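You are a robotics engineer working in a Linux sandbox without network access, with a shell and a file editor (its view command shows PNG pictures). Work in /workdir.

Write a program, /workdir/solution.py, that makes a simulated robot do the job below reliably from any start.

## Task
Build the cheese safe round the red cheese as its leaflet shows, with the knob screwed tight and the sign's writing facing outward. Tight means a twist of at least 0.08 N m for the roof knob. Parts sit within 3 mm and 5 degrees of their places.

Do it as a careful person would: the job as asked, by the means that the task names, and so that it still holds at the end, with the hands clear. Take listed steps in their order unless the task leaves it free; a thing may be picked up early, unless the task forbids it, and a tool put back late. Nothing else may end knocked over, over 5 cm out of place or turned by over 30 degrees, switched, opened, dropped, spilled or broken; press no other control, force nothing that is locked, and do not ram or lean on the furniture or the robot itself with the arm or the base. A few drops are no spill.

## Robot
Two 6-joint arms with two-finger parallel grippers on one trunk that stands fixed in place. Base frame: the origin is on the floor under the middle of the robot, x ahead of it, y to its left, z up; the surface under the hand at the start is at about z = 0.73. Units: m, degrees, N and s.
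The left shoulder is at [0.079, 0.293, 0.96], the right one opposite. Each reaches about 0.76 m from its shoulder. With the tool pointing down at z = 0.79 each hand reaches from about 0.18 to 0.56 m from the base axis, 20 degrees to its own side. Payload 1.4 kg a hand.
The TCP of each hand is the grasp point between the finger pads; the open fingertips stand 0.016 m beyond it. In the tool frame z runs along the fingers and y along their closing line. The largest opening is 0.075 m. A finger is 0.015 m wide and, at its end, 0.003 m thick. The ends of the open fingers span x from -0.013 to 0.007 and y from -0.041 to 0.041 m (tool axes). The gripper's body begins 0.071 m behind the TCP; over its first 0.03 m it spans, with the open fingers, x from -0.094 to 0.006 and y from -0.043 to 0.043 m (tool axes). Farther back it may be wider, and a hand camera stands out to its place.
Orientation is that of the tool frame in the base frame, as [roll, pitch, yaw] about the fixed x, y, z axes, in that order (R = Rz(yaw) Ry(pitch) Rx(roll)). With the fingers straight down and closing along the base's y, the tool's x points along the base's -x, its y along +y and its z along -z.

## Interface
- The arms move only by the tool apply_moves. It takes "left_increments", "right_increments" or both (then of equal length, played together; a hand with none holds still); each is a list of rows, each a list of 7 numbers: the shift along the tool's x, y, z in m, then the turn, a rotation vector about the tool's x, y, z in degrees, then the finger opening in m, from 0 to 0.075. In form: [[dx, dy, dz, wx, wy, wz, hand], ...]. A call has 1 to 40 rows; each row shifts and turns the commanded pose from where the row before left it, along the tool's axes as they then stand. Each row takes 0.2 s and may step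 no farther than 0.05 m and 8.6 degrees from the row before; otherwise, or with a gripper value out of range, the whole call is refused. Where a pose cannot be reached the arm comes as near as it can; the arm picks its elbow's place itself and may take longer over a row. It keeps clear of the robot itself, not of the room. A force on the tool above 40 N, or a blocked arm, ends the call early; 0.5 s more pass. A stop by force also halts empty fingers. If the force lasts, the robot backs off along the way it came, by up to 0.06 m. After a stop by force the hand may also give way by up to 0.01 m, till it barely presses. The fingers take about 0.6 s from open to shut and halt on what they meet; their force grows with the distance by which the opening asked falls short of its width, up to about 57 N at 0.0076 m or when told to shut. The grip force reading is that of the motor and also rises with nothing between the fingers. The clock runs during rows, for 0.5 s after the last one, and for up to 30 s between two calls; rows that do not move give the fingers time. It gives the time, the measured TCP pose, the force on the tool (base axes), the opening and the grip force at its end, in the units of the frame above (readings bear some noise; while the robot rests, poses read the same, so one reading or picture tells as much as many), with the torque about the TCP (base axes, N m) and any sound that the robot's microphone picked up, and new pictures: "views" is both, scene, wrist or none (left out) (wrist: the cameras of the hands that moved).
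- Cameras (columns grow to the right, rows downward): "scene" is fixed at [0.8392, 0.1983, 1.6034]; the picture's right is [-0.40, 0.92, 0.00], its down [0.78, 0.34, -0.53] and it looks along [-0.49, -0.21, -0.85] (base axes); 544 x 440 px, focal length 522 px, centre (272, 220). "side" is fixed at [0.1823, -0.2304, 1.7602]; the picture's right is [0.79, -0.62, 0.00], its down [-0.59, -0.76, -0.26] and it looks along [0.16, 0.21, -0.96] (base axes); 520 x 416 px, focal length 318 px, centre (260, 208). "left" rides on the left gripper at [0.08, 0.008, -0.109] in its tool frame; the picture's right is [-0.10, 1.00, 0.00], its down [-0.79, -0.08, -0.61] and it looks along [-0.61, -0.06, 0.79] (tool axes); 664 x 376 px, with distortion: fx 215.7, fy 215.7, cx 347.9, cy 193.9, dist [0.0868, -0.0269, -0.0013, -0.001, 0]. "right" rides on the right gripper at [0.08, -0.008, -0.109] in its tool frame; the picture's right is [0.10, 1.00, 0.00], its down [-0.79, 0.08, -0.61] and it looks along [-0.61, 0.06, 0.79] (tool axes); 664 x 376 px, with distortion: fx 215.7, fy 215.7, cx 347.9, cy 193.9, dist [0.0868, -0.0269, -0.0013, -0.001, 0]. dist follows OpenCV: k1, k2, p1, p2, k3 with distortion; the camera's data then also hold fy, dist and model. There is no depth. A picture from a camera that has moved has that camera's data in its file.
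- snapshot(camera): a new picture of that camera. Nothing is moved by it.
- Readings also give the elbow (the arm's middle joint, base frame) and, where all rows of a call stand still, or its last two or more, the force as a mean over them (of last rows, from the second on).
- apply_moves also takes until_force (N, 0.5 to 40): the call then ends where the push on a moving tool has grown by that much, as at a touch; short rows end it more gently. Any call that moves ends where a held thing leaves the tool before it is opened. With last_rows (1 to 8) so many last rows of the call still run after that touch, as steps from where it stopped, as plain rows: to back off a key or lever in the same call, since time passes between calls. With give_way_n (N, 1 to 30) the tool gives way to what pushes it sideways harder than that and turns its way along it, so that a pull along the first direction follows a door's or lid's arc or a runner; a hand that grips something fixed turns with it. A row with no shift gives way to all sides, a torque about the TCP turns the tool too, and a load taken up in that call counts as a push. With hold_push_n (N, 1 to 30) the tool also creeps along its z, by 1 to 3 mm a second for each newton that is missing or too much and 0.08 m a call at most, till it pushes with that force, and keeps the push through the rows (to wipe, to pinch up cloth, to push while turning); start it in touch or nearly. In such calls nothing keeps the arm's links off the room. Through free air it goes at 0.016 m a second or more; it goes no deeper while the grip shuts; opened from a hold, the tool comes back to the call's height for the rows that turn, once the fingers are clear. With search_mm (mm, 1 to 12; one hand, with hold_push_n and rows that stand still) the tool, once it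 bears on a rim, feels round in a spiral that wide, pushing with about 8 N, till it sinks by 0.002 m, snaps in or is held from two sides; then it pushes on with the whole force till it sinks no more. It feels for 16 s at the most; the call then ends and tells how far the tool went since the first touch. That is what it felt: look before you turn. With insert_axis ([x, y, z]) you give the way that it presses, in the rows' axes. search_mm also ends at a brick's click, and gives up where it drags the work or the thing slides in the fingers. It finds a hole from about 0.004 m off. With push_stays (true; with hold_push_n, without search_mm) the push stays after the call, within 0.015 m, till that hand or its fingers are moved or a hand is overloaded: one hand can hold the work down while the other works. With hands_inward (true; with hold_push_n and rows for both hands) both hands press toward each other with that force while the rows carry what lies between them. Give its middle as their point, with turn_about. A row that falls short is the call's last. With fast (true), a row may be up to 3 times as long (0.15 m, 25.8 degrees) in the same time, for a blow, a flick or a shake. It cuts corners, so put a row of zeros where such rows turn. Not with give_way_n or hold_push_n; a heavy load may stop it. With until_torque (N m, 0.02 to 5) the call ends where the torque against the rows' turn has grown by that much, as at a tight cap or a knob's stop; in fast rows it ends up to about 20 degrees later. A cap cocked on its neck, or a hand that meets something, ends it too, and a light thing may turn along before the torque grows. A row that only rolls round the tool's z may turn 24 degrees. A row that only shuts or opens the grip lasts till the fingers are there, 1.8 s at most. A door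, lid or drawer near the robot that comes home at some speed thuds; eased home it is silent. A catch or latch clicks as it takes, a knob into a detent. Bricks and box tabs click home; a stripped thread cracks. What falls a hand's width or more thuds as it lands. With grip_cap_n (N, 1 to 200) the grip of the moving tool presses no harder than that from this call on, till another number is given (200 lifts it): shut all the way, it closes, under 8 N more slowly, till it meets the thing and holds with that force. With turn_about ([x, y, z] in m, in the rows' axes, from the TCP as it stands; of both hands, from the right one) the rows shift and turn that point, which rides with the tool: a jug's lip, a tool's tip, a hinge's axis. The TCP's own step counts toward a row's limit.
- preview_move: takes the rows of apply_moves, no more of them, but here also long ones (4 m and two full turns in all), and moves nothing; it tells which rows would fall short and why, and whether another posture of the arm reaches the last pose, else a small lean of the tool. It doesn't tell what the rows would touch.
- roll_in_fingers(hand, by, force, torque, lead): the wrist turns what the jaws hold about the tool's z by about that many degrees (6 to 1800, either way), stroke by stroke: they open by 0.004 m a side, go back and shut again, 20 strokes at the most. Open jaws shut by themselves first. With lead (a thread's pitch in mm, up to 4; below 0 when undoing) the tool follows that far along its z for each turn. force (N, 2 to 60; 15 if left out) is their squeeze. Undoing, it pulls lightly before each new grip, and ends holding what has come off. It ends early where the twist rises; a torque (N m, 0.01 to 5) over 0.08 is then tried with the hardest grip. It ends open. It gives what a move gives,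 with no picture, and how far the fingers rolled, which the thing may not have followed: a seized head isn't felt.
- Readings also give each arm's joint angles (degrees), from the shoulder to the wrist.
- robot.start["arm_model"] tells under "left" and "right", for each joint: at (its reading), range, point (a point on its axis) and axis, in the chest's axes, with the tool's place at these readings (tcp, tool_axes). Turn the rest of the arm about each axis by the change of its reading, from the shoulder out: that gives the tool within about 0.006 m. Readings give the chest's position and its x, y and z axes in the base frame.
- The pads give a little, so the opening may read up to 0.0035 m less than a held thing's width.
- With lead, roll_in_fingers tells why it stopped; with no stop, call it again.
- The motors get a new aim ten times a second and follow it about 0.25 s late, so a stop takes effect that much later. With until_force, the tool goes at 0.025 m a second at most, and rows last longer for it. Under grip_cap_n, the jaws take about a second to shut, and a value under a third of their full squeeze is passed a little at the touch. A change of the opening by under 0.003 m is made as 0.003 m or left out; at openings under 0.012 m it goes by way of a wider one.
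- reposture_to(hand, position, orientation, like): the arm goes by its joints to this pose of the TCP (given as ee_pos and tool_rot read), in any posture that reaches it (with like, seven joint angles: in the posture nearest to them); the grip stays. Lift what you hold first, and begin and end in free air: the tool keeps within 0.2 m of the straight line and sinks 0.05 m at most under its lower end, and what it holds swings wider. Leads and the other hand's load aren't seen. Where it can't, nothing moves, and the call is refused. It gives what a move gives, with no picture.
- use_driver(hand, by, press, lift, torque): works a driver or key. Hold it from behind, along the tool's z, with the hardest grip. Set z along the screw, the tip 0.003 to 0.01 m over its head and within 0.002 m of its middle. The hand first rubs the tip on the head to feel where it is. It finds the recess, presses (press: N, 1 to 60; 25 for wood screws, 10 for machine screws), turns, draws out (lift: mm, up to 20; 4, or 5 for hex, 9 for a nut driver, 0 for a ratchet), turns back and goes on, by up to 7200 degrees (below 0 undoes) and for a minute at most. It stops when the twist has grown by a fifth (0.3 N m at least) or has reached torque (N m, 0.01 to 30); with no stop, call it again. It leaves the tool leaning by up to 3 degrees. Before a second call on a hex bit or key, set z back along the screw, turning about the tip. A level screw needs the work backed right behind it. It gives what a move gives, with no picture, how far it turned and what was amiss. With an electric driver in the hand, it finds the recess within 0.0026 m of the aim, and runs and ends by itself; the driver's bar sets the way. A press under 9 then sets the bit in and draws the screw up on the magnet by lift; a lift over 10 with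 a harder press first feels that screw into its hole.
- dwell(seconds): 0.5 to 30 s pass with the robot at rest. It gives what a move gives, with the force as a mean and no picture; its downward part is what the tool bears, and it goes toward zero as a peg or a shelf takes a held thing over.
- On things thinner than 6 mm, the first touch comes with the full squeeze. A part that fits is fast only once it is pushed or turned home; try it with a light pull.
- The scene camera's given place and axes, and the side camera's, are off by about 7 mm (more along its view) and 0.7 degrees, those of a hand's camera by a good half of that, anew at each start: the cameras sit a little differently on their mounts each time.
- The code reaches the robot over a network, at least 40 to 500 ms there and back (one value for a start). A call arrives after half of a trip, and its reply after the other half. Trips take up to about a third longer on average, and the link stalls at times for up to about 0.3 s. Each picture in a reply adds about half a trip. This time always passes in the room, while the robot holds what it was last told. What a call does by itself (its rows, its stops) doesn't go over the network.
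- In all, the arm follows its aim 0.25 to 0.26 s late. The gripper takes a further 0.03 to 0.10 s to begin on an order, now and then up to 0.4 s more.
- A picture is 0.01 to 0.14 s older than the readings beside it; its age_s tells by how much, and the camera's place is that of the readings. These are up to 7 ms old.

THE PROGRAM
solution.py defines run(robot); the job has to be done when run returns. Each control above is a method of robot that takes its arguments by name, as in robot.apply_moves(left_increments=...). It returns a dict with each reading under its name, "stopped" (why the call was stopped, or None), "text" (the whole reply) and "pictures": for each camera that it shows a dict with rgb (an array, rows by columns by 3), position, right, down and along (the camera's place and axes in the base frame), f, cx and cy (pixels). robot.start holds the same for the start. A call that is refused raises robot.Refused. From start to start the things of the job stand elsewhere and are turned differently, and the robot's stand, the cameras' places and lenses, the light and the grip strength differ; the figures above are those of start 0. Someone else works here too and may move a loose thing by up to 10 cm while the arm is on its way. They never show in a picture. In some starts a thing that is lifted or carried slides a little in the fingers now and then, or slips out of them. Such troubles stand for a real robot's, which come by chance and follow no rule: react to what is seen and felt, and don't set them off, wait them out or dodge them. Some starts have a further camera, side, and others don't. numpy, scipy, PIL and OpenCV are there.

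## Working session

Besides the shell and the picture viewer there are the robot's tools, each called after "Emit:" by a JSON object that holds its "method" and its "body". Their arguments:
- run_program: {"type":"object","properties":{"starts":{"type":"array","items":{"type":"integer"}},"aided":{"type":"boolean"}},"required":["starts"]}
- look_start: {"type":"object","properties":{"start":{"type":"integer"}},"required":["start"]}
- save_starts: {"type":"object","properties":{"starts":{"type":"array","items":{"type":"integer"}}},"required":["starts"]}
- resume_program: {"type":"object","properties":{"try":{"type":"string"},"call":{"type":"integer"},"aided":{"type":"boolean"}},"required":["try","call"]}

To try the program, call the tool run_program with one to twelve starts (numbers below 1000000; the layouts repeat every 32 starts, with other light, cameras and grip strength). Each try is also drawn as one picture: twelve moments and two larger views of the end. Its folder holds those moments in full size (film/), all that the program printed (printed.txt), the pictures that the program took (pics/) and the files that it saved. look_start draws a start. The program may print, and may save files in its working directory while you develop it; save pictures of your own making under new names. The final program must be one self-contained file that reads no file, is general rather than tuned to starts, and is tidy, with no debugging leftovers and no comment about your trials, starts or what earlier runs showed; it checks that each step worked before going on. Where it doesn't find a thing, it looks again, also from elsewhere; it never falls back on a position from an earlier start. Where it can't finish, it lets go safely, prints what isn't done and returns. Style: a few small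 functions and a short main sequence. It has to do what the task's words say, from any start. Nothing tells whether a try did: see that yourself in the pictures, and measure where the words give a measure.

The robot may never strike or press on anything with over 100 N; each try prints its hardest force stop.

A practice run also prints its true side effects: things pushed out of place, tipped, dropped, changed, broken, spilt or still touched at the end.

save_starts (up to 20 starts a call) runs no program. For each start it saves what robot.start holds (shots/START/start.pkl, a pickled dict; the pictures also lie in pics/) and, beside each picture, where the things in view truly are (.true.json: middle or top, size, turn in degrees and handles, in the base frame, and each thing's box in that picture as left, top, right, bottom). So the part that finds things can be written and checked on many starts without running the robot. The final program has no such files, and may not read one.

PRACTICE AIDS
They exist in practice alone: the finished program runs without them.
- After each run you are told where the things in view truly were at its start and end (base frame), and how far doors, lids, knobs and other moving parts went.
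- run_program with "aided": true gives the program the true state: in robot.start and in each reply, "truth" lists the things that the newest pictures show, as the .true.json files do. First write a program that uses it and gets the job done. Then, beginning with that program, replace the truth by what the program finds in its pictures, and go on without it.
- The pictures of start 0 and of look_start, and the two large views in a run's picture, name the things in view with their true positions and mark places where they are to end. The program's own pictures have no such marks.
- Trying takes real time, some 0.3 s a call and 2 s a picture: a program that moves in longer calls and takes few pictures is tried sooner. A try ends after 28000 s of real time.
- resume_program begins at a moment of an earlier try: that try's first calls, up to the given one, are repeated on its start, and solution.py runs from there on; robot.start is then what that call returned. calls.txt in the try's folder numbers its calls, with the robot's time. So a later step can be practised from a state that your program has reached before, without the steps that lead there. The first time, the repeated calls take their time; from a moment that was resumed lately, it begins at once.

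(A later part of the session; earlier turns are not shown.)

```bash
cd /workdir; cat src/c_vision.py src/d_arm.py
```

```text
# ---------------------------------------------------------------- pictures

def tint(rgb):
    """Redness, yellowness and brightness, as logarithms."""
    log = np.log(rgb + 12)
    return np.stack([log[..., 0] - log[..., 1], log[..., 1] - log[..., 2], log.mean(-1)], -1)


class View:
    """A hand camera's picture, with the camera's pose in the board frame."""

    def __init__(self, picture, camera):
        self.rgb, self.camera = np.asarray(picture['rgb'], np.float32), camera
        self.f, self.lens = picture['f'], picture['dist']
        self.centre = np.array([picture['cx'], picture['cy']]) - .4

    def project(self, points):
        x, y = np.moveaxis(points[..., :2] / np.maximum(points[..., 2:], .1), -1, 0)
        k1, k2, p1, p2 = self.lens[:4]
        r = np.minimum(x * x + y * y, 3)
        gain = 1 + k1 * r + k2 * r * r + 2 * p1 * y + 2 * p2 * x
        return np.stack([x * gain + p2 * r, y * gain + p1 * r], -1) * self.f + self.centre

    def pixels(self, points):
        return self.project(apply(inv(self.camera), points))

    def rays(self, pixels):
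        ways = np.concatenate([(pixels - self.centre) / self.f, np.ones_like(pixels[..., :1])], -1)
        for _ in range(8):
            ways[..., :2] += (pixels - self.project(ways)) / self.f * .9
        return unit(ways) @ self.camera[:3, :3].T

    def shows(self, pixels):
        size = np.array(self.rgb.shape[1::-1])
        return ((pixels > 3) & (pixels < size - 4)).all(-1) & (norm(pixels - self.centre, axis=-1) < 1.6 * self.f)


def sample(image, pixels):
    return cv2.remap(image, pixels.astype(np.float32), None, cv2.INTER_LINEAR, borderMode=cv2.BORDER_REPLICATE)


def edge_points(view, solids, T, spacing):
    """Points and directions, in the board frame, along the outlines and creases that face the camera."""
    eye = apply(inv(T), view.camera[:3, 3])
    ends = []
    for solid in solids:
        a, b, f, g = solid.edges.T
        front = solid.normals @ eye > solid.offsets
        seen = (front[f] != front[g]) | (front[f] & ((solid.normals[f] * solid.normals[g]).sum(1) < .85))
        ends.append(np.hstack([solid.corners[a[seen]], solid.corners[b[seen]]]))
    a, b = np.hsplit(np.vstack(ends), 2)
    lengths = np.minimum(norm(b - a, axis=1) / norm((a + b) / 2 - eye, axis=1) * view.f / spacing, 60)
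    marks = np.arange(.5, lengths.sum())
    i = np.searchsorted(np.cumsum(lengths), marks)
    share = (np.cumsum(lengths)[i] - marks) / lengths[i]
    return apply(T, a[i] + share[:, None] * (b - a)[i]), unit(b - a)[i] @ T[:3, :3].T


class Edges:
    """The clearly visible edge points of the tracked shapes, and the picture's edges across each of them."""

    def __init__(self, view, tracked, others, spacing):
        points, ways = map(np.vstack, zip(*[edge_points(view, *shape, spacing) for shape in tracked]))
        keep = view.shows(view.pixels(points))
        points, ways = points[keep], ways[keep]
        pixels, eye = view.pixels(points), view.camera[:3, 3]
        along, far = view.pixels(points + ways * .1) - pixels, norm(points - eye, axis=1)
        across = unit(along) @ [[0, 1], [-1, 0]]
        probes = pixels + np.array([-2.2, -.4, .4, 2.2])[:, None, None] * across
        depth, which, normal, colour = [a.reshape(4, len(points), *a.shape[1:])
                                        for a in cast(tracked + others, eye, view.rays(probes.reshape(-1, 2)))]
        same = (abs(np.diff(normal, axis=0)).sum(-1) < .6) & (abs(np.diff(colour, axis=0)).sum(-1) < 25)
        own = (abs(depth[1:3] - far) < 4) & (which[1:3] < len(tracked))
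        keep = same[0] & ~same[1] & same[2] & own.any(0) & (depth.min(0) > .93 * far) & (depth[1:3].min(0) > far - 3)
        keep &= norm(along, axis=1) > .025 * view.f / far
        self.view, self.points, self.pixels, self.across = view, points[keep], pixels[keep], across[keep]
        self.contrast = (tint(colour[3]) - tint(colour[0]))[keep]
        self.slack = (np.array([.1, .14, .35]) + .35 * abs(self.contrast)) \
            * np.where((which >= 0).all(0)[keep, None], 1, [3, 3, 1.2])

    def scan(self, reach):
        """Scores every brightness or colour step within reach (pixels) by its likeness to the one expected."""
        offsets = np.arange(-reach - 3, reach + 3.1, .5)
        line = self.pixels[:, None] + offsets[:, None] * self.across[:, None]
        along = (self.across @ [[0, 1], [-1, 0]])[:, None]
        rgb = gaussian_filter1d(sum(sample(self.view.rgb, line + k * along) for k in (-1, 0, 1)) / 3, 1.2, axis=1)
        contrast = tint(rgb[:, 9:-1]) - tint(rgb[:, 1:-9])
        like = np.exp(-.5 * (((contrast - self.contrast[:, None]) / self.slack[:, None]) ** 2).sum(-1))
        steep = norm(rgb[:, 5:-3] - rgb[:, 3:-5], axis=-1)
        before, here, after = steep[:, :-2], steep[:, 1:-1], steep[:, 2:]
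        self.offsets = offsets[5:-5]
        self.found = self.offsets + .12 * np.sign(contrast[..., 2]) \
            + np.clip(.25 * (before - after) / np.minimum(before - 2 * here + after, -1e-6), -.5, .5)
        self.score = (here >= before) * (here > after) * like * here ** 2 / (here ** 2 + 36) * self.view.shows(line[:, 5:-5])

    def shifts(self, move):
        return ((self.view.pixels(apply(move, self.points)) - self.pixels) * self.across).sum(1)

    def match(self, expected, width):
        weights = self.score * np.exp(-.5 * ((self.found - expected[:, None]) / width) ** 2)
        best = np.arange(len(weights)), weights.argmax(1)
        return self.found[best] - expected, weights[best]

    def search(self, J, reach):
        """The step, in standard deviations, at which most points meet a likely edge."""
        rows = np.arange(len(J))

        def score(steps, stage):
            width = max(reach / 5 * .7 ** stage, .8)
            soft = np.minimum(gaussian_filter1d(self.score, 2 * width, axis=1, mode='constant') * 5 * width, 1)
            columns = np.clip(np.rint((steps @ J.T - self.offsets[0]) * 2).astype(int), 0, soft.shape[1] - 1)
            return soft[rows, columns].mean(1) - .003 * (steps ** 2).sum(1)
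        return best_of(score, J.shape[1], 5, 1200)


def best_of(score, size, stages, count):
    """Maximises score(steps, stage) by drawing ever closer round the best steps."""
    draw = np.random.default_rng(0)
    best, middle, shape = np.zeros(size), np.zeros(size), np.eye(size)
    for stage in range(stages):
        steps = np.vstack([best, middle + draw.standard_normal((count, size)) @ shape.T])
        top = steps[np.argsort(-score(steps, stage))[:40]]
        best, middle = top[0], (top[0] + top.mean(0)) / 2
        shape = np.linalg.cholesky(np.atleast_2d(np.cov(top.T)) * 1.4 + 1e-6 * np.eye(size))
    return best


class Fit:
    """Moves the tracked shapes, by a twist in the given frame, till their edges lie on the picture's.

    doubt is the twist's covariance, or its six standard deviations. Gives the twist, the move in the
    board frame, the information that the picture holds on the twist, and the mean match (0 to 1).
    """

    def __init__(self, view, tracked, others, frame, doubt, spacing=4):
        root = np.diag(doubt) if np.ndim(doubt) == 1 else np.linalg.cholesky(doubt)
        back = inv(frame)
        x, self.match, self.count, self.information = np.zeros(6), 0, 0, np.zeros((6, 6))

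        def move(x):
            return frame @ twist(root @ x) @ back
        for stage, widths in enumerate(((3, 2.5, 2), (2, 1.5, 1.2, 1), (1, 1, 1))):
            edges = Edges(view, [(solids, move(x) @ T) for solids, T in tracked], others, spacing)
            if len(edges.points) < 10:
                self.match = 0
                break
            undo = inv(move(x))
            J = slope(lambda y: edges.shifts(move(y) @ undo), x, [1e-3] * 6)
            reach = int(np.clip(2.5 * np.percentile(norm(J, axis=1), 80), 4, (30, 6, 4)[stage]))
            edges.scan(reach)
            step = edges.search(J, reach) if stage == 0 and reach > 4 else np.zeros(6)
            for width in widths:
                miss, weights = edges.match(J @ step, width)
                self.match, self.count = weights.mean(), len(weights)
                weights = 2 * weights / (1 + (2 * miss / width) ** 2)
                H = J.T @ (weights[:, None] * J)
                step = step + np.linalg.solve(H + np.eye(6), J.T @ (weights * miss) - x - step)
            x = x + step
            self.information = inv(root).T @ H @ inv(root)
        self.twist, self.move, self.surprise = root @ x, move(x), norm(x)
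        self.doubt = inv(self.information + inv(root @ root.T))


# ---------------------------------------------------------------- arms

class Arm:
    """One arm with a running estimate of its errors: where the board lies from its foot (6), the offsets
    of its joints (6), their play (6), their sag under gravity (6) and the camera's seat on the hand (6)."""

    BOARD, OFFSET, PLAY, SAG, SEAT = [slice(k, k + 6) for k in range(0, 30, 6)]
    STIFFNESS = np.array([80, 80, 80, 10, 10, 10]) * 1000
    PLAY_SIZE = np.radians([.12, .08, .08, .12, .12, .2])

    def __init__(self, robot, side):
        self.robot, self.side, self.held = robot, side, None
        self.sign = 1 if side == 'left' else -1
        model, used = robot.start['arm_model'][side], [0, 1, 3, 4, 5, 6]
        chest = np.array(robot.start['chest position']) * 1000
        self.zero, self.limits = np.radians(model['at'])[used], np.radians(model['range'])[used]
        self.limits[2, 0] = np.radians(18)
        self.axes, self.pivots = unit(np.array(model['axis'])[used]), np.array(model['point'])[used] * 1000 + chest
        self.home = pose(Rotation.from_matrix(np.transpose(model['tool_axes'])).as_matrix(),
                         np.array(model['tcp']) * 1000 + chest)
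        along = unit(np.array([-.6091, -.0597 * self.sign, .7909]))
        down = unit(np.cross(along, [-.0985 * self.sign, .995, 0]))
        self.mount = pose(np.c_[np.cross(down, along), down, along], [80.1, 8 * self.sign, -109.2])
        self.board = at(500, -30, 730)
        self.errors = np.zeros(30)
        self.errors[self.SAG] = np.radians([0, .06, .1, .4, .2, 0])
        self.doubt = np.diag(np.r_[spread([60, 80, 6], [1, 1, 5]), np.radians([1, 1.5, 1.5, 2.5, 2, 3.5]), self.PLAY_SIZE,
                                   np.radians([.001, .03, .05, .2, .15, .001]), spread([2.5, 2.5, 4], .25)] ** 2)
        self.q = self.zero
        self.take(robot.start)
        self.command, self.opening = self.reading, 75

    def take(self, reply):
        """Takes in a reply's readings; the play is forgotten as the joints move."""
        self.reply, side = reply, self.side
        self.reading = pose(Rotation.from_euler('xyz', reply[side + '_tool_rot'], degrees=True).as_matrix(),
                            np.array(reply[side + '_ee_pos']) * 1000)
        self.width, self.force = reply[side + '_grip_width'] * 1000, np.array(reply[side + '_contact_force'])
        q = self.settle(self.chain, self.reading, np.radians(reply[side + '_joint angles'])[[0, 1, 3, 4, 5, 6]])
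        kept = np.ones(30)
        kept[self.PLAY] = .9 * np.exp(-abs(q - self.q) / .2)
        self.errors, self.doubt, self.q = self.errors * kept, self.doubt * np.outer(kept, kept), q
        self.doubt[self.PLAY, self.PLAY] += np.diag((1 - kept[self.PLAY] ** 2) * self.PLAY_SIZE ** 2)
        if self.held:
            self.held.pose = self.tool() @ self.held.grip

    def chain(self, q):
        """The tool's pose at these joint angles, its Jacobian and the joints' places."""
        T, axes, pivots = np.eye(4), [], []
        for axis, pivot, angle in zip(self.axes, self.pivots, q - self.zero):
            axes.append(T[:3, :3] @ axis)
            pivots.append(apply(T, pivot))
            turn = cv2.Rodrigues(axis * angle)[0]
            T = T @ pose(turn, pivot - turn @ pivot)
        T = T @ self.home
        return T, np.hstack([np.cross(axes, T[:3, 3] - pivots), axes]).T, np.array(pivots)

    def true_chain(self, q, errors=None):
        """As chain, with the errors put in and in the board frame."""
        e = self.errors if errors is None else errors
        T, J, p = self.chain(q)
        weights = np.array([0, 12.7, 9.8, 4.4, 3.9, 7.4])
        middles = np.array([p[0], (p[1] + p[2]) / 2, (p[2] + p[3]) / 2, p[3], p[4], p[5] + 40 * T[:3, 2]])
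        levers = np.triu(np.tile(weights, (6, 1)))[..., None] * (middles - p[:, None])
        torque = (np.cross(levers.sum(1), [0, 0, -.001]) * J[3:].T).sum(1)
        T, J, p = self.chain(q + e[self.OFFSET] + e[self.PLAY] + e[self.SAG] * torque)
        back = inv(self.board @ twist(e[self.BOARD]))
        return back @ T, np.kron(np.eye(2), back[:3, :3]) @ J, apply(back, p)

    @staticmethod
    def settle(chain, goal, q):
        """Joint angles near q at which chain gives the goal, or None."""
        scale = spread(1, 300 * 57.3)
        for _ in range(30):
            T, J, _ = chain(q)
            miss, J = gap(T, goal) * scale, J * scale[:, None]
            if abs(miss).max() < .01:
                return q
            step = np.linalg.solve(J.T @ J + 4 * np.eye(6), J.T @ miss)
            q = q + step * min(1, .4 / abs(step).max())
        return None

    def joints_for(self, goal, margin=1):
        """Joint angles that truly put the tool at the goal, with margin (degrees) to spare, or None."""
        to = (self.board @ goal)[:2, 3] - self.pivots[0, :2]
        bearing = -self.sign * np.arctan2(to[1], to[0])
        q = self.settle(self.true_chain, goal, np.r_[bearing, np.radians([35, 80, 45, 90, 0])])
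        if q is not None and (np.minimum(q - self.limits[:, 0], self.limits[:, 1] - q) > np.radians(margin)).all():
            return q
        return None

    def within_reach(self, goal):
        """The goal with the least further lean that brings it within reach, or None."""
        leaned = (goal @ twist([0, 0, 0, 0, -np.radians(lean), 0]) for lean in range(0, 50, 7))
        return next((T for T in leaned if self.joints_for(T, 2) is not None), None)

    def tool(self):
        return self.true_chain(self.q)[0]

    def camera(self, errors=None):
        e = self.errors if errors is None else errors
        return self.true_chain(self.q, e)[0] @ self.mount @ twist(e[self.SEAT])

    def aimed(self):
        """Where the command would truly put the tool."""
        return self.true_chain(self.settle(self.chain, self.command, self.q))[0]

    def shape(self):
        return hand_shape(round(self.width, 1)), self.tool()

    def expect(self, place):
        """How a twist of place(errors) depends on the errors, and that twist's covariance."""
        back = inv(place(self.errors))
        J = slope(lambda e: untwist(back @ place(e)), self.errors, [1e-5] * 30)
        return J, J @ self.doubt @ J.T

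    def learn(self, place, seen, information):
        """Kalman step: place(errors) was seen to be this pose."""
        errors, noise = self.errors, inv(information + np.diag(spread(300, 90) ** -2)) + np.diag(spread(.1, .03) ** 2)
        for _ in range(3):
            J = slope(lambda e: untwist(inv(seen) @ place(e)), errors, [1e-5] * 30)
            gain = self.doubt @ J.T @ inv(J @ self.doubt @ J.T + noise)
            errors = self.errors + gain @ (J @ (errors - self.errors) - untwist(inv(seen) @ place(errors)))
        doubt = self.doubt - gain @ J @ self.doubt
        self.errors, self.doubt = errors, (doubt + doubt.T) / 2
        if self.held:
            self.held.pose = self.tool() @ self.held.grip

    def play(self, commands, **options):
        """Runs through commanded poses, 0.2 s each."""
        for first in range(0, len(commands), 40):
            rows = []
            for T in commands[first:first + 40]:
                step = untwist(inv(self.command) @ T)
                shift, turn = step[:3].round(1), np.degrees(step[3:]).round(2)
                rows.append([*(shift / 1000).tolist(), *turn.tolist(), float(self.opening) / 1000])
                self.command = self.command @ twist(np.r_[shift, np.radians(turn)])
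            self.take(self.robot.apply_moves(**{self.side + '_increments': rows}, **options))
            if self.reply['stopped'] or 'out of reach' in self.reply['text']:
                self.command = self.reading
                return False
        if 'hold_push_n' in options:
            self.command = self.reading
        return True

    def route(self, goals, pace):
        """Commanded poses from goal to goal, evenly in the joints, about pace mm apart."""
        commands, q = [], self.settle(self.chain, self.command, self.q)
        for goal in goals:
            end = self.joints_for(goal, 0)
            if end is None:
                raise Failed('the %s arm cannot reach' % self.side)
            way = gap(self.chain(q)[0], self.chain(end)[0])
            count = int(max(norm(way[:3]) / pace, np.degrees(max(norm(way[3:]), abs(end - q).max())) / min(6, pace / 2))) + 1
            commands += [self.chain(q + (end - q) * k / count)[0] for k in range(1, count + 1)]
            q = end
        return commands

    def move(self, *goals, pace=25, **options):
        return self.play(self.route(goals, pace), **options)

    def slide(self, goal, pace=8, **options):
        """Moves in a straight line."""
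        start = self.aimed()
        way = gap(start, goal)
        count = int(norm(way[:3]) / 15) + 1
        return self.move(*[nudged(start, way * k / count) for k in range(1, count + 1)], pace=pace, **options)

    def fingers(self, opening, **options):
        self.opening = opening
        self.play([self.command] * 3, **options)


    def shake_out(self, command):
        """Commands that swing ever less round this one, which frees the joints from their friction."""
        q = self.settle(self.chain, command, self.q)
        return [self.chain(q + np.radians([.6, .9, .6, -.7, .8, .8]) * (-.8) ** k)[0] for k in range(8)] + [command]

    def correct(self, goal):
        """Takes out, in free air, what is left between the tool and the goal."""
        aim_at = nudged(self.aimed(), gap(self.tool(), goal))
        self.play(self.shake_out(self.route([aim_at], 25)[-1]))

    def pressing(self, goal, force, point):
        """The command under which the tool stays at the goal while it pushes with this force at that point."""
        q = self.settle(self.true_chain, goal, self.q)
        if q is None:
            raise Failed('the %s arm cannot reach' % self.side)
        q = q + self.true_chain(q)[1].T @ np.r_[force, np.cross(point - goal[:3, 3], force)] / self.STIFFNESS
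        return self.chain(np.clip(q, *(self.limits + np.radians([1, -1])).T))[0]


def line(start, end, pace):
    """Poses from start (left out) to end, at most pace mm apart."""
    way = gap(start, end)
    count = int(max(norm(way[:3]), 150 * norm(way[3:])) / pace) + 1
    return [nudged(start, way * k / count) for k in range(1, count + 1)]
```

```bash
cd /workdir; cat src/e_bench.py src/dev.py build.sh lg.sh; cat e5.py
```

```text
# ---------------------------------------------------------------- looking

class Bench:
    """The arms, and what is known of the things on the table."""

    def __init__(self, robot):
        self.robot = robot
        self.left, self.right = self.arms = Arm(robot, 'left'), Arm(robot, 'right')
        self.board, self.base = Part('board', BENCH, at()), Part('base', BASE, at())
        self.posts = [Part('post', POST, at(70, 133 + 58 * k, 28, yaw)) for k, yaw in enumerate((180, -90, 0, -90))]
        self.screens = [Part('screen', SCREEN, at(-32 - 46 * k, 252, 13)) for k in range(4)]
        self.roof, self.sign = Part('roof', ROOF, at(30, -218, 21.4)), Part('sign', SIGN, at(-175, 117, 12))
        self.dish, self.cheese = Part('dish', DISH, landmark=False), Part('cheese', CHEESE, landmark=False)
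        self.knob = Part('knob', KNOB, landmark=False)
        self.parts = [self.board, self.base, self.dish, self.cheese, *self.posts, *self.screens, self.roof, self.knob, self.sign]

    def shapes(self, test=lambda part: True):
        return [(part.solids, part.pose) for part in self.parts if part.pose is not None and test(part)]

    def hands(self):
        return [arm.shape() for arm in self.arms]

    def picture(self, arm):
        return View(self.robot.snapshot(camera=arm.side)['pictures'][arm.side], arm.camera())

    def look(self, arm, view=None):
        """Takes a picture and finds the camera's true pose in it from the landmarks."""
        view = view or self.picture(arm)
        marks, others = self.shapes(lambda p: p.landmark), self.shapes(lambda p: not p.landmark) + self.hands()
        doubt = arm.expect(arm.camera)[1] + np.diag(spread(.7, .2) ** 2)
        fit = Fit(view, marks, others, view.camera, doubt * 2)
        view.located = fit.match > .2 and fit.count > 60
        if view.located:
            arm.learn(arm.camera, view.camera @ inv(twist(fit.twist)), fit.information)
        view.camera = arm.camera()
        return view

    def seat_camera(self, arm, view):
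        """Finds from the fingers' outline how the camera sits on the hand."""
        def seat(errors):
            return arm.mount @ twist(errors[arm.SEAT])
        view.camera = arm.camera()
        fit = Fit(view, [arm.shape()], [], view.camera, arm.expect(seat)[1] + np.diag(spread(.5, .05) ** 2), 3)
        if fit.match > .25:
            arm.learn(seat, seat(arm.errors) @ inv(twist(fit.twist)), fit.information / 4)
        view.camera = arm.camera()

    def find_board(self, arm):
        """Roughly, by its green; then by its edges. Tells whether it was found."""
        view = self.picture(arm)
        self.seat_camera(arm, view)
        colour = tint(cv2.blur(view.rgb, (3, 3)))
        green = np.where((colour[..., 0] < -.06) & (colour[..., 1] > .08), 1, -1).astype(np.float32)
        grid = np.mgrid[:len(green):4, :green.shape[1]:4][::-1].transpose(1, 2, 0).astype(float)
        hidden = cast(self.hands(), view.camera[:3, 3], view.rays(grid.reshape(-1, 2)))[1].reshape(grid.shape[:2]) >= 0
        green *= cv2.resize((~hidden & view.shows(grid)).astype(np.float32), green.shape[::-1])
        spots = np.mgrid[-255:165:12, -380:400:12, 10:11].reshape(3, -1).T
        seen = cast(self.shapes(), view.camera[:3, 3], unit(spots - view.camera[:3, 3]))[3]
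        expected = np.where(seen[:, 1] > seen[:, 0], 1, -.6)
        local, root = apply(inv(view.camera), spots), np.linalg.cholesky(arm.expect(arm.camera)[1])

        def score(steps, stage):
            twists = steps @ root.T
            points = (local - twists[:, None, :3]) @ Rotation.from_rotvec(twists[:, 3:]).as_matrix()
            soft = cv2.GaussianBlur(green, (0, 0), 1 + 10 * .7 ** stage)
            values = cv2.remap(soft, view.project(points).astype(np.float32), None, cv2.INTER_LINEAR)
            return (values * expected).mean(1) - .001 * (steps ** 2).sum(1)
        view.camera = view.camera @ twist(root @ best_of(score, 6, 12, 500))
        pivot = pose(place=(-50, 0, 10))
        fit = Fit(view, self.shapes(), [(arm.shape()[0], view.camera @ inv(arm.camera()) @ arm.tool())], pivot, spread(5, 1.5))
        if fit.match > .28 and fit.count > 200:
            arm.learn(arm.camera, inv(fit.move) @ view.camera, np.diag(spread(1.5, .3) ** -2))
            view.camera = arm.camera()
            return self.look(arm, view).located
        return False


    def refit(self, view, part, doubt, frame=None, least=.2):
        """Fits a part to a picture, by a twist in the frame (else in its own). Gives the fit, or None."""
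        others = self.shapes(lambda p: p is not part) + self.hands()
        fit = Fit(view, [(part.solids, part.pose)], others, part.pose if frame is None else frame, doubt, 2.5)
        if fit.match < least:
            return None
        part.pose = fit.move @ part.pose
        for arm in self.arms:
            if arm.held is part:
                part.grip = inv(arm.tool()) @ part.pose
        return fit

    def room(self, arm, tool, opening=None, but=()):
        """How clear the hand, with what it holds, would be of all else."""
        ours = [(hand_shape(round(arm.width if opening is None else opening)), tool)]
        if arm.held:
            ours.append((arm.held.solids, tool @ arm.held.grip))
        others = [other.shape() for other in self.arms if other is not arm]
        return clearance(ours, self.shapes(lambda p: p is not arm.held and p not in but) + others)

    def travel(self, arm, goal):
        """Goes to the goal by the lowest way that is clear."""
        start = arm.aimed()
        needed = min(15, self.room(arm, start) - 2, self.room(arm, goal) - 2)
        for height in (0, 100, 140, 180, 220, 260, 300):
            vias = [arm.within_reach(raised(T, height - T[2, 3])) for T in (start, goal) if T[2, 3] < height - 10]
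            commands = arm.route([T for T in vias if T is not None] + [goal], 25)
            q = arm.q
            for command in commands:
                q = arm.settle(arm.chain, command, q)
                if self.room(arm, arm.true_chain(q)[0]) < needed:
                    break
            else:
                if not arm.play(commands):
                    raise Failed('the %s arm was stopped on its way' % arm.side)
                return
        raise Failed('no clear way for the %s arm' % arm.side)

# ======== development harness ========
import time as _time, pickle as _pickle, os as _os
np.set_printoptions(precision=2, suppress=True, linewidth=200)
_LOG = open('dev.log', 'w'); _N = [0]; _T0 = _time.time(); _CALL = [0]; TRUTH = {}
def log(*a):
    print('[%d]' % _CALL[0], *a, file=_LOG); _LOG.flush()
def show(x): return np.r_[x[:3], np.degrees(x[3:])]
_fit_init = Fit.__init__
def _fit(self, view, tracked, others, frame, doubt, *a, **k):
    _fit_init(self, view, tracked, others, frame, doubt, *a, **k)
    import sys
    who = sys._getframe(1).f_code.co_name
    p = sys._getframe(1).f_locals.get('part'); who += ':' + p.name if p is not None else ''
    log('   fit', getattr(view, 'n', -1), who, 'm %.2f n %d s %.1f' % (self.match, self.count, self.surprise), show(self.twist), 'sd', show(np.sqrt(np.diag(self.doubt))))
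    if hasattr(view, 'n') and DRAW:
        try:
            E = Edges(view, [(s, self.move @ T) for s, T in tracked], others, 3); E.scan(4); w = E.match(np.zeros(len(E.points)), 1)[1]
            view.marks.append((who, E.pixels.astype(np.float32), w.astype(np.float32)))
            _pickle.dump(view.marks, open('m%03d.pkl' % view.n, 'wb'))
        except Exception as e: pass
Fit.__init__ = _fit
DRAW = True
_picture = Bench.picture
def _pic(self, arm):
    view = _picture(self, arm); _N[0] += 1; view.n = _N[0]; view.marks = []
    if DRAW:
        cv2.imwrite('p%03d.png' % view.n, view.rgb[..., ::-1].astype(np.uint8))
        _pickle.dump(dict(side=arm.side, camera=view.camera, parts=[(p.name, p.pose, p.landmark, p.grip) for p in self.parts], hands=[(a.width, a.tool()) for a in self.arms], errors=arm.errors, doubt=arm.doubt, q=arm.q), open('s%03d.pkl' % view.n, 'wb'))
    log('picture', view.n, arm.side)
    return view
Bench.picture = _pic
class _Robot:
    def __init__(s, r): s._r = r; s.start = r.start; s.Refused = r.Refused; s.note(r.start)
    def note(s, r):
        if 'truth' in r:
            TRUTH['now'] = r['truth']
            for t in r['truth']:
                if 'board' in t['name']: TRUTH['o'] = np.array(t['centre']) * [1000, 1000, 0] + [45, -12, 730]
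    def __getattr__(s, name):
        f = getattr(s._r, name)
        def g(**k):
            r = f(**k); _CALL[0] += 1; s.note(r)
            if name != 'snapshot' and 'text' in r:
                extra = [l for l in r['text'].split('\n') if not l.startswith(('time_s', 'left_', 'right_', 'chest', 'left joints allow', 'right joints allow', 'pictures', 'truth'))]
                if extra or r.get('stopped'): log('   !!', name, r.get('stopped'), extra)
            return r
        return g
def truth(name):
    return [(np.round(np.array(t['centre']) * 1000 - TRUTH.get('o', 0)).tolist(), t['yaw'], t['tilt']) for t in TRUTH.get('now', []) if name in t['name']]
_play = Arm.play
def _p(self, commands, **o):
    ok = _play(self, commands, **o)
    log(self.side, len(commands), 'rows', o or '', 'tool', self.tool()[:3, 3], 'lag', (self.reading - self.command)[:3, 3], 'F', self.force, 'w %.1f' % self.width, 't', self.reply['time_s'])
    _REC.append((self.side, self.q, self.settle(self.chain, self.command, self.q), self.force, self.reply[self.side + '_moment'], _CALL[0], self.errors, self.width, self.reply[self.side + '_grip_force']))
    return ok
_REC = []
Arm.play = _p
_run = run
def run(robot):
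    try: _run(_Robot(robot))
    except Exception:
        import traceback; log(traceback.format_exc()); print(traceback.format_exc()[-600:])
    _pickle.dump(_REC, open('rec.pkl', 'wb'))
    log('real %.0f s' % (_time.time() - _T0))
#!/bin/bash
# usage: build.sh [experiment file | final]
cd /workdir
if [ "$1" = final ]; then cat src/[a-h]_*.py > solution.py
else cat src/[a-h]_*.py $1 src/dev.py > solution.py; fi
python3 -m py_compile solution.py && wc -l solution.py
#!/bin/bash
# lg.sh runprefix [grep -v pattern] : short log
grep -v "picture\| look m${2:+\\|$2}" /workdir/runs/$1*/dev.log -h | cut -c1-${W:-230}

def survey(b):
    for arm in b.arms:
        arm.move(aim((-140, 30 + 170 * arm.sign, 230), -15 * arm.sign, 15))
        log(arm.side, 'board', b.find_board(arm))
    b.right.move(aim((-200, -300, 230), 0, 15)); b.look(b.right)

def run(robot):
    b = Bench(robot)
    L, R = b.arms
    survey(b)
    b.travel(L, aim((0, 0, 150), -20, 35)); b.look(L)
    L.fingers(45)
    rng = np.random.default_rng(1)
    for post, corner in ((b.posts[0], (1, 1)),):
        G = aim((*post.pose[:2, 3], 108), 0, 38)
        b.travel(L, raised(G, 45)); b.look(L)
        L.slide(G); L.play(L.shake_out(L.command)); b.look(L); log('miss', show(gap(L.tool(), G)))
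        L.fingers(0); b.look(L)
        post.landmark = False; post.grip = inv(L.tool()) @ post.pose; L.held = post
        L.slide(raised(L.aimed(), 45), pace=5)
        hold = spread([1.5, .5, 1.5], [.7, 2, 1])
        b.refit(b.look(L), post, hold, L.tool())
        seat = b.base.pose @ at(62 * corner[0], 62 * corner[1], 34, {(1, -1): 90, (1, 1): 180, (-1, 1): -90, (-1, -1): 0}[corner])
        b.travel(L, raised(seat, 25) @ inv(post.grip)); L.play(L.shake_out(L.command))
        b.travel(R, aim((20, -90, 110), 70, 50))
        offset = np.zeros(6); tip = at(z=-15)
        for k in range(36):
            if k % 6 == 0:
                b.refit(b.look(L), post, hold / 2, L.tool())
                b.refit(b.look(R), post, hold / 2, L.tool())
            jit = np.r_[rng.normal(0, .4, 2), 0, 0, 0, 0] if k < 30 else np.r_[rng.choice([-1.5, 1.5], 2), 0, 0, 0, 0]
            T = nudged(seat, offset + jit); goal = T @ inv(tip) @ inv(post.grip)
            top = L.pressing(raised(goal, 11), np.zeros(3), T[:3, 3]); low = L.pressing(raised(goal, -3), np.zeros(3), T[:3, 3])
            end = L.pressing(raised(goal, -3), [0, 0, -2.5], T[:3, 3])
            L.play(line(L.command, low, 8) + line(low, top, 8) + L.shake_out(top) + line(top, low, 3) + line(low, end, 4))
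            miss = gap(nudged(seat, jit), post.pose @ tip)
            log('hop', k, show(gap(seat, post.pose @ tip)), 'offset', show(offset))
            if k >= 30:
                L.play([L.command] * 5, hold_push_n=8, search_mm=4, insert_axis=(L.tool()[:3, :3].T @ [0, 0, -1]).tolist())
                log('search', show(gap(seat, post.pose @ tip)), truth('post')[-1:])
                b.refit(b.look(L), post, hold, L.tool())
                L.slide(raised(L.tool(), 25))
            elif miss[2] > -1.5:
                offset -= .5 * miss * [1, 1, 0, 1, 1, 1]
```

```bash
cd /workdir; ls runs; ls runs/014_start0 | head -30; W=200 ./lg.sh 014_start0 | head -70
```

```text
003_start10
004_start0
005_start0
005_start21
005_start6
006_start1
007_start1
008_start1
009_start1
010_start1
011_start1
012_start7
013_start7
014_start0
014_start21
calls.txt
dev.log
film
film.png
m001.pkl
m002.pkl
m003.pkl
m004.pkl
m005.pkl
m006.pkl
m007.pkl
m008.pkl
m009.pkl
m010.pkl
m011.pkl
m012.pkl
m013.pkl
m014.pkl
m015.pkl
m016.pkl
m017.pkl
m018.pkl
m019.pkl
m020.pkl
m021.pkl
m022.pkl
m023.pkl
m024.pkl
m025.pkl
m026.pkl
[1] left 4 rows  tool [-139.3   200.95  229.19] lag [ 0.74  0.92 -0.81] F [ 6.9 -1.7  2.5] w 75.0 t 1.4
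[2]    fit 1 seat_camera m 0.56 n 268 s 1.9 [-1.78 -1.99  4.93  0.03  0.15  0.19] sd [0.41 0.28 0.12 0.14 0.16 0.09]
[2]    fit 1 find_board m 0.48 n 860 s 1.8 [-6.17  1.39  3.06  0.09 -1.62  0.16] sd [0.17 0.08 0.17 0.04 0.07 0.04]
[2] left board True
[3] right 4 rows  tool [-141.74 -136.39  230.9 ] lag [-1.76  3.66  0.89] F [4.9 1.6 1.7] w 75.0 t 5.0
[4]    fit 2 seat_camera m 0.57 n 275 s 0.8 [ 0.62  1.6   1.    0.    0.08 -0.02] sd [0.43 0.26 0.12 0.14 0.16 0.09]
[4]    fit 2 find_board m 0.46 n 855 s 1.3 [-4.95  1.31  2.65 -0.25 -0.65 -0.42] sd [0.13 0.16 0.15 0.06 0.08 0.04]
[4] right board True
[5] right 7 rows  tool [-199.4  -299.18  225.17] lag [ 0.66  0.86 -4.89] F [3.4 1.2 2. ] w 75.0 t 9.1
[7] left 10 rows  tool [ -3.74   3.2  150.05] lag [-3.73  3.2   0.05] F [-8.5  6.9 -1.1] w 75.0 t 12.2
[9] left 3 rows  tool [ -0.94   4.43 151.79] lag [-2.73  3.4   0.65] F [-1.9  1.7  0.1] w 45.1 t 14.0
[10] left 10 rows  tool [ 71.59 129.32 158.93] lag [ 1.69 -3.7   6.04] F [ 0.2 -0.9  1.1] w 45.1 t 16.8
[12] left 6 rows  tool [ 70.54 131.42 112.69] lag [ 0.58 -1.85  4.83] F [-2.   0.6  1.4] w 45.1 t 19.1
[13] left 9 rows  tool [ 69.63 132.69 107.94] lag [-0.42 -0.73  0.13] F [-0.1 -1.3  0. ] w 45.1 t 21.5
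[14] miss [ 0.23 -0.41  0.49 -0.15 -0.29 -0.06]
[15] left 3 rows  tool [ 69.38 132.92 106.82] lag [-0.82 -1.33 -0.57] F [-1.5  0.2  0. ] w 23.1 t 23.3
[17] left 12 rows  tool [ 67.7  135.39 145.36] lag [-2.58  0.93 -6.87] F [-0.2 -0.4 -0.7] w 23.0 t 26.8
[18]    fit 8 refit:post m 0.33 n 178 s 1.7 [ 1.66 -0.12  1.08  0.13 -1.98 -0.31] sd [0.52 0.21 0.71 0.5  0.46 0.65]
[19] left 3 rows  tool [ 63.14  65.38 143.77] lag [0.55 2.39 4.18] F [-6.   4.6 -1.9] w 23.0 t 28.5
[20] left 9 rows  tool [ 61.6   62.77 139.53] lag [-0.99 -0.35 -0.04] F [-1.3 -0.1 -0.1] w 23.0 t 30.9
[21] right 14 rows  tool [ 19.15 -91.05 111.36] lag [-0.79 -0.9   1.55] F [-2.4 -1.9  0.9] w 75.0 t 34.5
[22]    fit 9 refit:post m 0.36 n 176 s 0.1 [ 0.03 -0.   -0.05 -0.01  0.08  0.02] sd [0.47 0.13 0.55 0.26 0.58 0.34]
[23]    fit 10 refit:post m 0.31 n 38 s 1.2 [ 0.53  0.03 -0.42 -0.01  0.78  0.08] sd [0.63 0.25 0.67 0.35 0.49 0.49]
[24] left 23 rows  tool [ 60.86  62.42 129.08] lag [ 6.89 -4.27 17.17] F [ 0.8 -1.   4.4] w 23.0 t 40.5
[24] hop 0 [-2.95  0.44 -0.4   0.06  0.49 -0.24] offset [0. 0. 0. 0. 0. 0.]
[25] left 24 rows  tool [ 61.08  62.4  128.97] lag [ 6.04 -3.42 17.12] F [ 0.4 -0.2  5.3] w 23.0 t 45.9
[25] hop 1 [-2.57  0.42 -0.51  0.06  0.39 -0.13] offset [ 1.55 -0.06  0.   -0.03 -0.24  0.12]
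[26] left 24 rows  tool [ 61.92  63.08 128.54] lag [ 5.6  -3.08 16.85] F [-5.9  3.5  2.5] w 23.0 t 51.3
[26] hop 2 [-1.9   1.23 -0.93  0.14  0.49  0.03] offset [ 2.9  -0.53  0.   -0.06 -0.44  0.19]
[27] left 24 rows  tool [ 61.11  62.07 128.87] lag [ 4.81 -3.74 17.22] F [ 0.6 -2.2  4.9] w 23.0 t 56.7
[27] hop 3 [-2.06 -0.04 -0.62 -0.02  0.1  -0.18] offset [ 4.03 -1.05  0.   -0.13 -0.68  0.17]
[28] left 24 rows  tool [ 61.94  62.52 128.83] lag [ 4.46 -3.3  17.26] F [ 2.9 -2.6  5.7] w 23.0 t 62.1
[28] hop 4 [-1.4   0.8  -0.65  0.22  0.2  -0.  ] offset [ 4.95 -0.91  0.   -0.12 -0.73  0.26]
[29] left 24 rows  tool [ 62.07  62.87 128.43] lag [ 4.1  -2.85 16.92] F [-1.3  0.7  4.4] w 23.0 t 67.5
[29] hop 5 [-1.44  1.03 -1.05  0.14  0.31 -0.06] offset [ 5.72 -1.26  0.   -0.23 -0.84  0.27]
[30]    fit 11 refit:post m 0.37 n 159 s 0.8 [-0.52 -0.03  0.01 -0.08 -0.31  0.04] sd [0.43 0.14 0.55 0.27 0.64 0.33]
[31]    fit 12 refit:post m 0.30 n 37 s 0.8 [ 0.38  0.02 -0.28 -0.01  0.52  0.03] sd [0.59 0.25 0.62 0.35 0.55 0.49]
[32] left 24 rows  tool [ 62.01  63.28 129.5 ] lag [ 3.96 -2.03 18.5 ] F [ 1.8 -2.6  8.1] w 23.0 t 73.8
[32] hop 6 [-1.04  0.97  0.31 -0.13  0.   -0.  ] offset [ 6.45 -1.66  0.   -0.3  -0.99  0.3 ]
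[33] left 24 rows  tool [ 63.05  62.46 129.45] lag [ 4.55 -2.51 18.44] F [ 4.1 -2.9  5.4] w 23.0 t 79.2
[33] hop 7 [-0.36  0.56  0.26  0.12  0.22  0.08] offset [ 6.82 -2.18  0.   -0.24 -0.99  0.3 ]
[34] left 24 rows  tool [ 62.55  61.65 129.1 ] lag [ 3.92 -2.88 18.1 ] F [-1.5  0.7  4.3] w 23.0 t 84.6
[34] hop 8 [-0.53 -0.24 -0.09  0.12  0.03 -0.02] offset [ 6.9  -2.34  0.   -0.29 -1.1   0.26]
[35] left 24 rows  tool [ 62.37  61.23 129.14] lag [ 3.82 -3.54 18.17] F [-1.   1.2  3.8] w 23.0 t 90.0
[35] hop 9 [-0.73 -0.8  -0.05  0.04  0.03 -0.07] offset [ 7.18 -2.27  0.   -0.35 -1.11  0.27]
[36] left 24 rows  tool [ 63.1   62.4  128.69] lag [ 4.05 -2.7  17.69] F [-5.4  3.5  3.7] w 23.0 t 95.3
[36] hop 10 [-0.17  0.52 -0.5   0.13  0.14 -0.11] offset [ 7.39 -1.93  0.   -0.38 -1.13  0.3 ]
[37] left 24 rows  tool [ 63.49  62.88 129.07] lag [ 3.99 -2.56 18.16] F [ 1.1 -1.5  5.9] w 23.0 t 100.7
[37] hop 11 [ 0.7   0.6  -0.12 -0.11 -0.16 -0.09] offset [ 7.47 -2.24  0.   -0.44 -1.2   0.36]
[38]    fit 13 refit:post m 0.40 n 152 s 0.4 [-0.2  -0.04  0.14 -0.05 -0.15  0.02] sd [0.4  0.13 0.53 0.27 0.7  0.33]
[39]    fit 14 refit:post m 0.27 n 38 s 0.9 [ 0.47  0.02 -0.32 -0.    0.4   0.03] sd [0.6  0.25 0.62 0.35 0.59 0.49]
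[40] left 24 rows  tool [ 62.3   60.77 129.23] lag [ 4.05 -3.5  18.25] F [-1.5  1.2  5.4] w 23.0 t 107.2
[40] hop 12 [-0.87 -1.4   0.02 -0.03 -0.12  0.07] offset [ 7.38 -2.34  0.   -0.39 -1.12  0.4 ]
[41] left 24 rows  tool [ 63.36  61.82 128.98] lag [ 4.09 -3.29 17.97] F [-2.7  0.2  5. ] w 23.0 t 112.6
[41] hop 13 [ 0.02 -0.33 -0.24 -0.02 -0.02 -0.11] offset [ 7.28 -2.02  0.   -0.38 -1.06  0.37]
[42] left 24 rows  tool [ 64.72  62.04 128.91] lag [ 5.29 -3.37 17.9 ] F [ 1.3 -1.4  5.4] w 23.0 t 118.0
[42] hop 14 [ 1.36 -0.11 -0.3  -0.02 -0.01  0.1 ] offset [ 7.23 -1.94  0.   -0.37 -1.05  0.42]
[43] left 24 rows  tool [ 64.74  62.17 128.49] lag [ 5.25 -2.75 17.5 ] F [-5.6  3.2  3. ] w 23.0 t 123.4
[43] hop 15 [ 1.7  -0.25 -0.73 -0.18 -0.2   0.09] offset [ 6.59 -1.84  0.   -0.36 -1.04  0.38]
[44] left 24 rows  tool [ 64.37  62.07 128.66] lag [ 6.03 -3.84 17.54] F [ 0.4 -0.9  4.1] w 23.0 t 128.8
[44] hop 16 [ 1.49 -0.36 -0.56 -0.18 -0.3   0.2 ] offset [ 6.17 -1.93  0.   -0.27 -0.94  0.33]
[45] left 24 rows  tool [ 64.11  60.95 128.71] lag [ 5.86 -4.84 17.59] F [ 1.6 -1.   4.7] w 23.0 t 134.2
[45] hop 17 [ 1.05 -1.33 -0.5  -0.09 -0.19 -0.03] offset [ 5.35 -1.35  0.   -0.18 -0.79  0.23]
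[46]    fit 15 refit:post m 0.41 n 148 s 0.3 [-0.15 -0.02  0.09 -0.05  0.15  0.02] sd [0.42 0.14 0.54 0.27 0.69 0.33]
[47]    fit 16 refit:post m 0.30 n 36 s 0.9 [ 0.43  0.02 -0.26 -0.01  0.52  0.01] sd [0.6  0.25 0.64 0.35 0.56 0.49]
[48] left 24 rows  tool [ 64.27  61.76 128.56] lag [ 6.62 -3.75 17.49] F [-3.5  2.9  2.8] w 23.0 t 140.6
[48] hop 18 [ 0.56 -0.28 -0.7   0.05  0.   -0.18] offset [ 4.95 -0.55  0.   -0.13 -0.69  0.25]
[49] left 24 rows  tool [ 63.72  61.85 129.03] lag [ 6.16 -4.22 17.9 ] F [-0.9  1.7  2.8] w 23.0 t 146.0
[49] hop 19 [ 0.33 -0.21 -0.23  0.04 -0.19  0.11] offset [ 4.57 -0.74  0.   -0.16 -0.7   0.34]
[50] left 24 rows  tool [ 63.99  61.94 129.4 ] lag [ 6.94 -4.   18.28] F [ 7.1 -3.7  3.6] w 23.0 t 151.4
```

```bash
cd /workdir; cat pv.py; python3 pv.py 014_start0 6-11 -c 2 -s 1.4
```

```text
# viewer: pv.py rundir n1 n2 ... [-c cols] [-s scale] [-r crop] [-n (no marks)]
import sys,pickle,argparse,os,glob,cv2,numpy as np
p=argparse.ArgumentParser();p.add_argument('run');p.add_argument('n',nargs='+');p.add_argument('-c',type=int,default=2);p.add_argument('-s',type=float,default=1);p.add_argument('-r');p.add_argument('-x',action='store_true');p.add_argument('-o',default='/workdir/v/a.png')
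a=p.parse_args()
run=a.run if os.path.isdir(a.run) else sorted(glob.glob('/workdir/runs/'+a.run+'*'))[0]
ns=[]
for s in a.n:
    if '-' in s: x,y=map(int,s.split('-')); ns+=list(range(x,y+1))
    else: ns.append(int(s))
ims=[]
for n in ns:
    im=cv2.imread(f'{run}/p{n:03d}.png')
    if im is None: continue
    x0=y0=0
    if a.r: x0,y0,x1,y1=map(int,a.r.split(',')); im=im[y0:y1,x0:x1]
    im=cv2.resize(im,None,fx=a.s,fy=a.s,interpolation=cv2.INTER_CUBIC)
    f=f'{run}/m{n:03d}.pkl'
    if os.path.exists(f) and not a.x:
        last={}
        for who,px,w in pickle.load(open(f,'rb')): last[who]=(px,w)
        for who,(px,w) in last.items():
            for (u,v),k in zip(px,w):
                c=((0,255,0) if who.startswith('look') else (255,255,0)) if k>.15 else (255,0,255)
                u=int(round((u-x0+.5)*a.s-.5)); v=int(round((v-y0+.5)*a.s-.5))
                if 0<=u<im.shape[1] and 0<=v<im.shape[0]:
                    if a.s>=2: cv2.rectangle(im,(u,v),(u+1,v+1),c,-1)
                    else: im[v,u]=c
    cv2.putText(im,str(n),(3,14),0,.5,(0,255,255),1)
    ims.append(im)
while len(ims)%a.c: ims.append(0*ims[0])
cv2.imwrite(a.o,np.vstack([np.hstack(ims[k:k+a.c]) for k in range(0,len(ims),a.c)]))
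```

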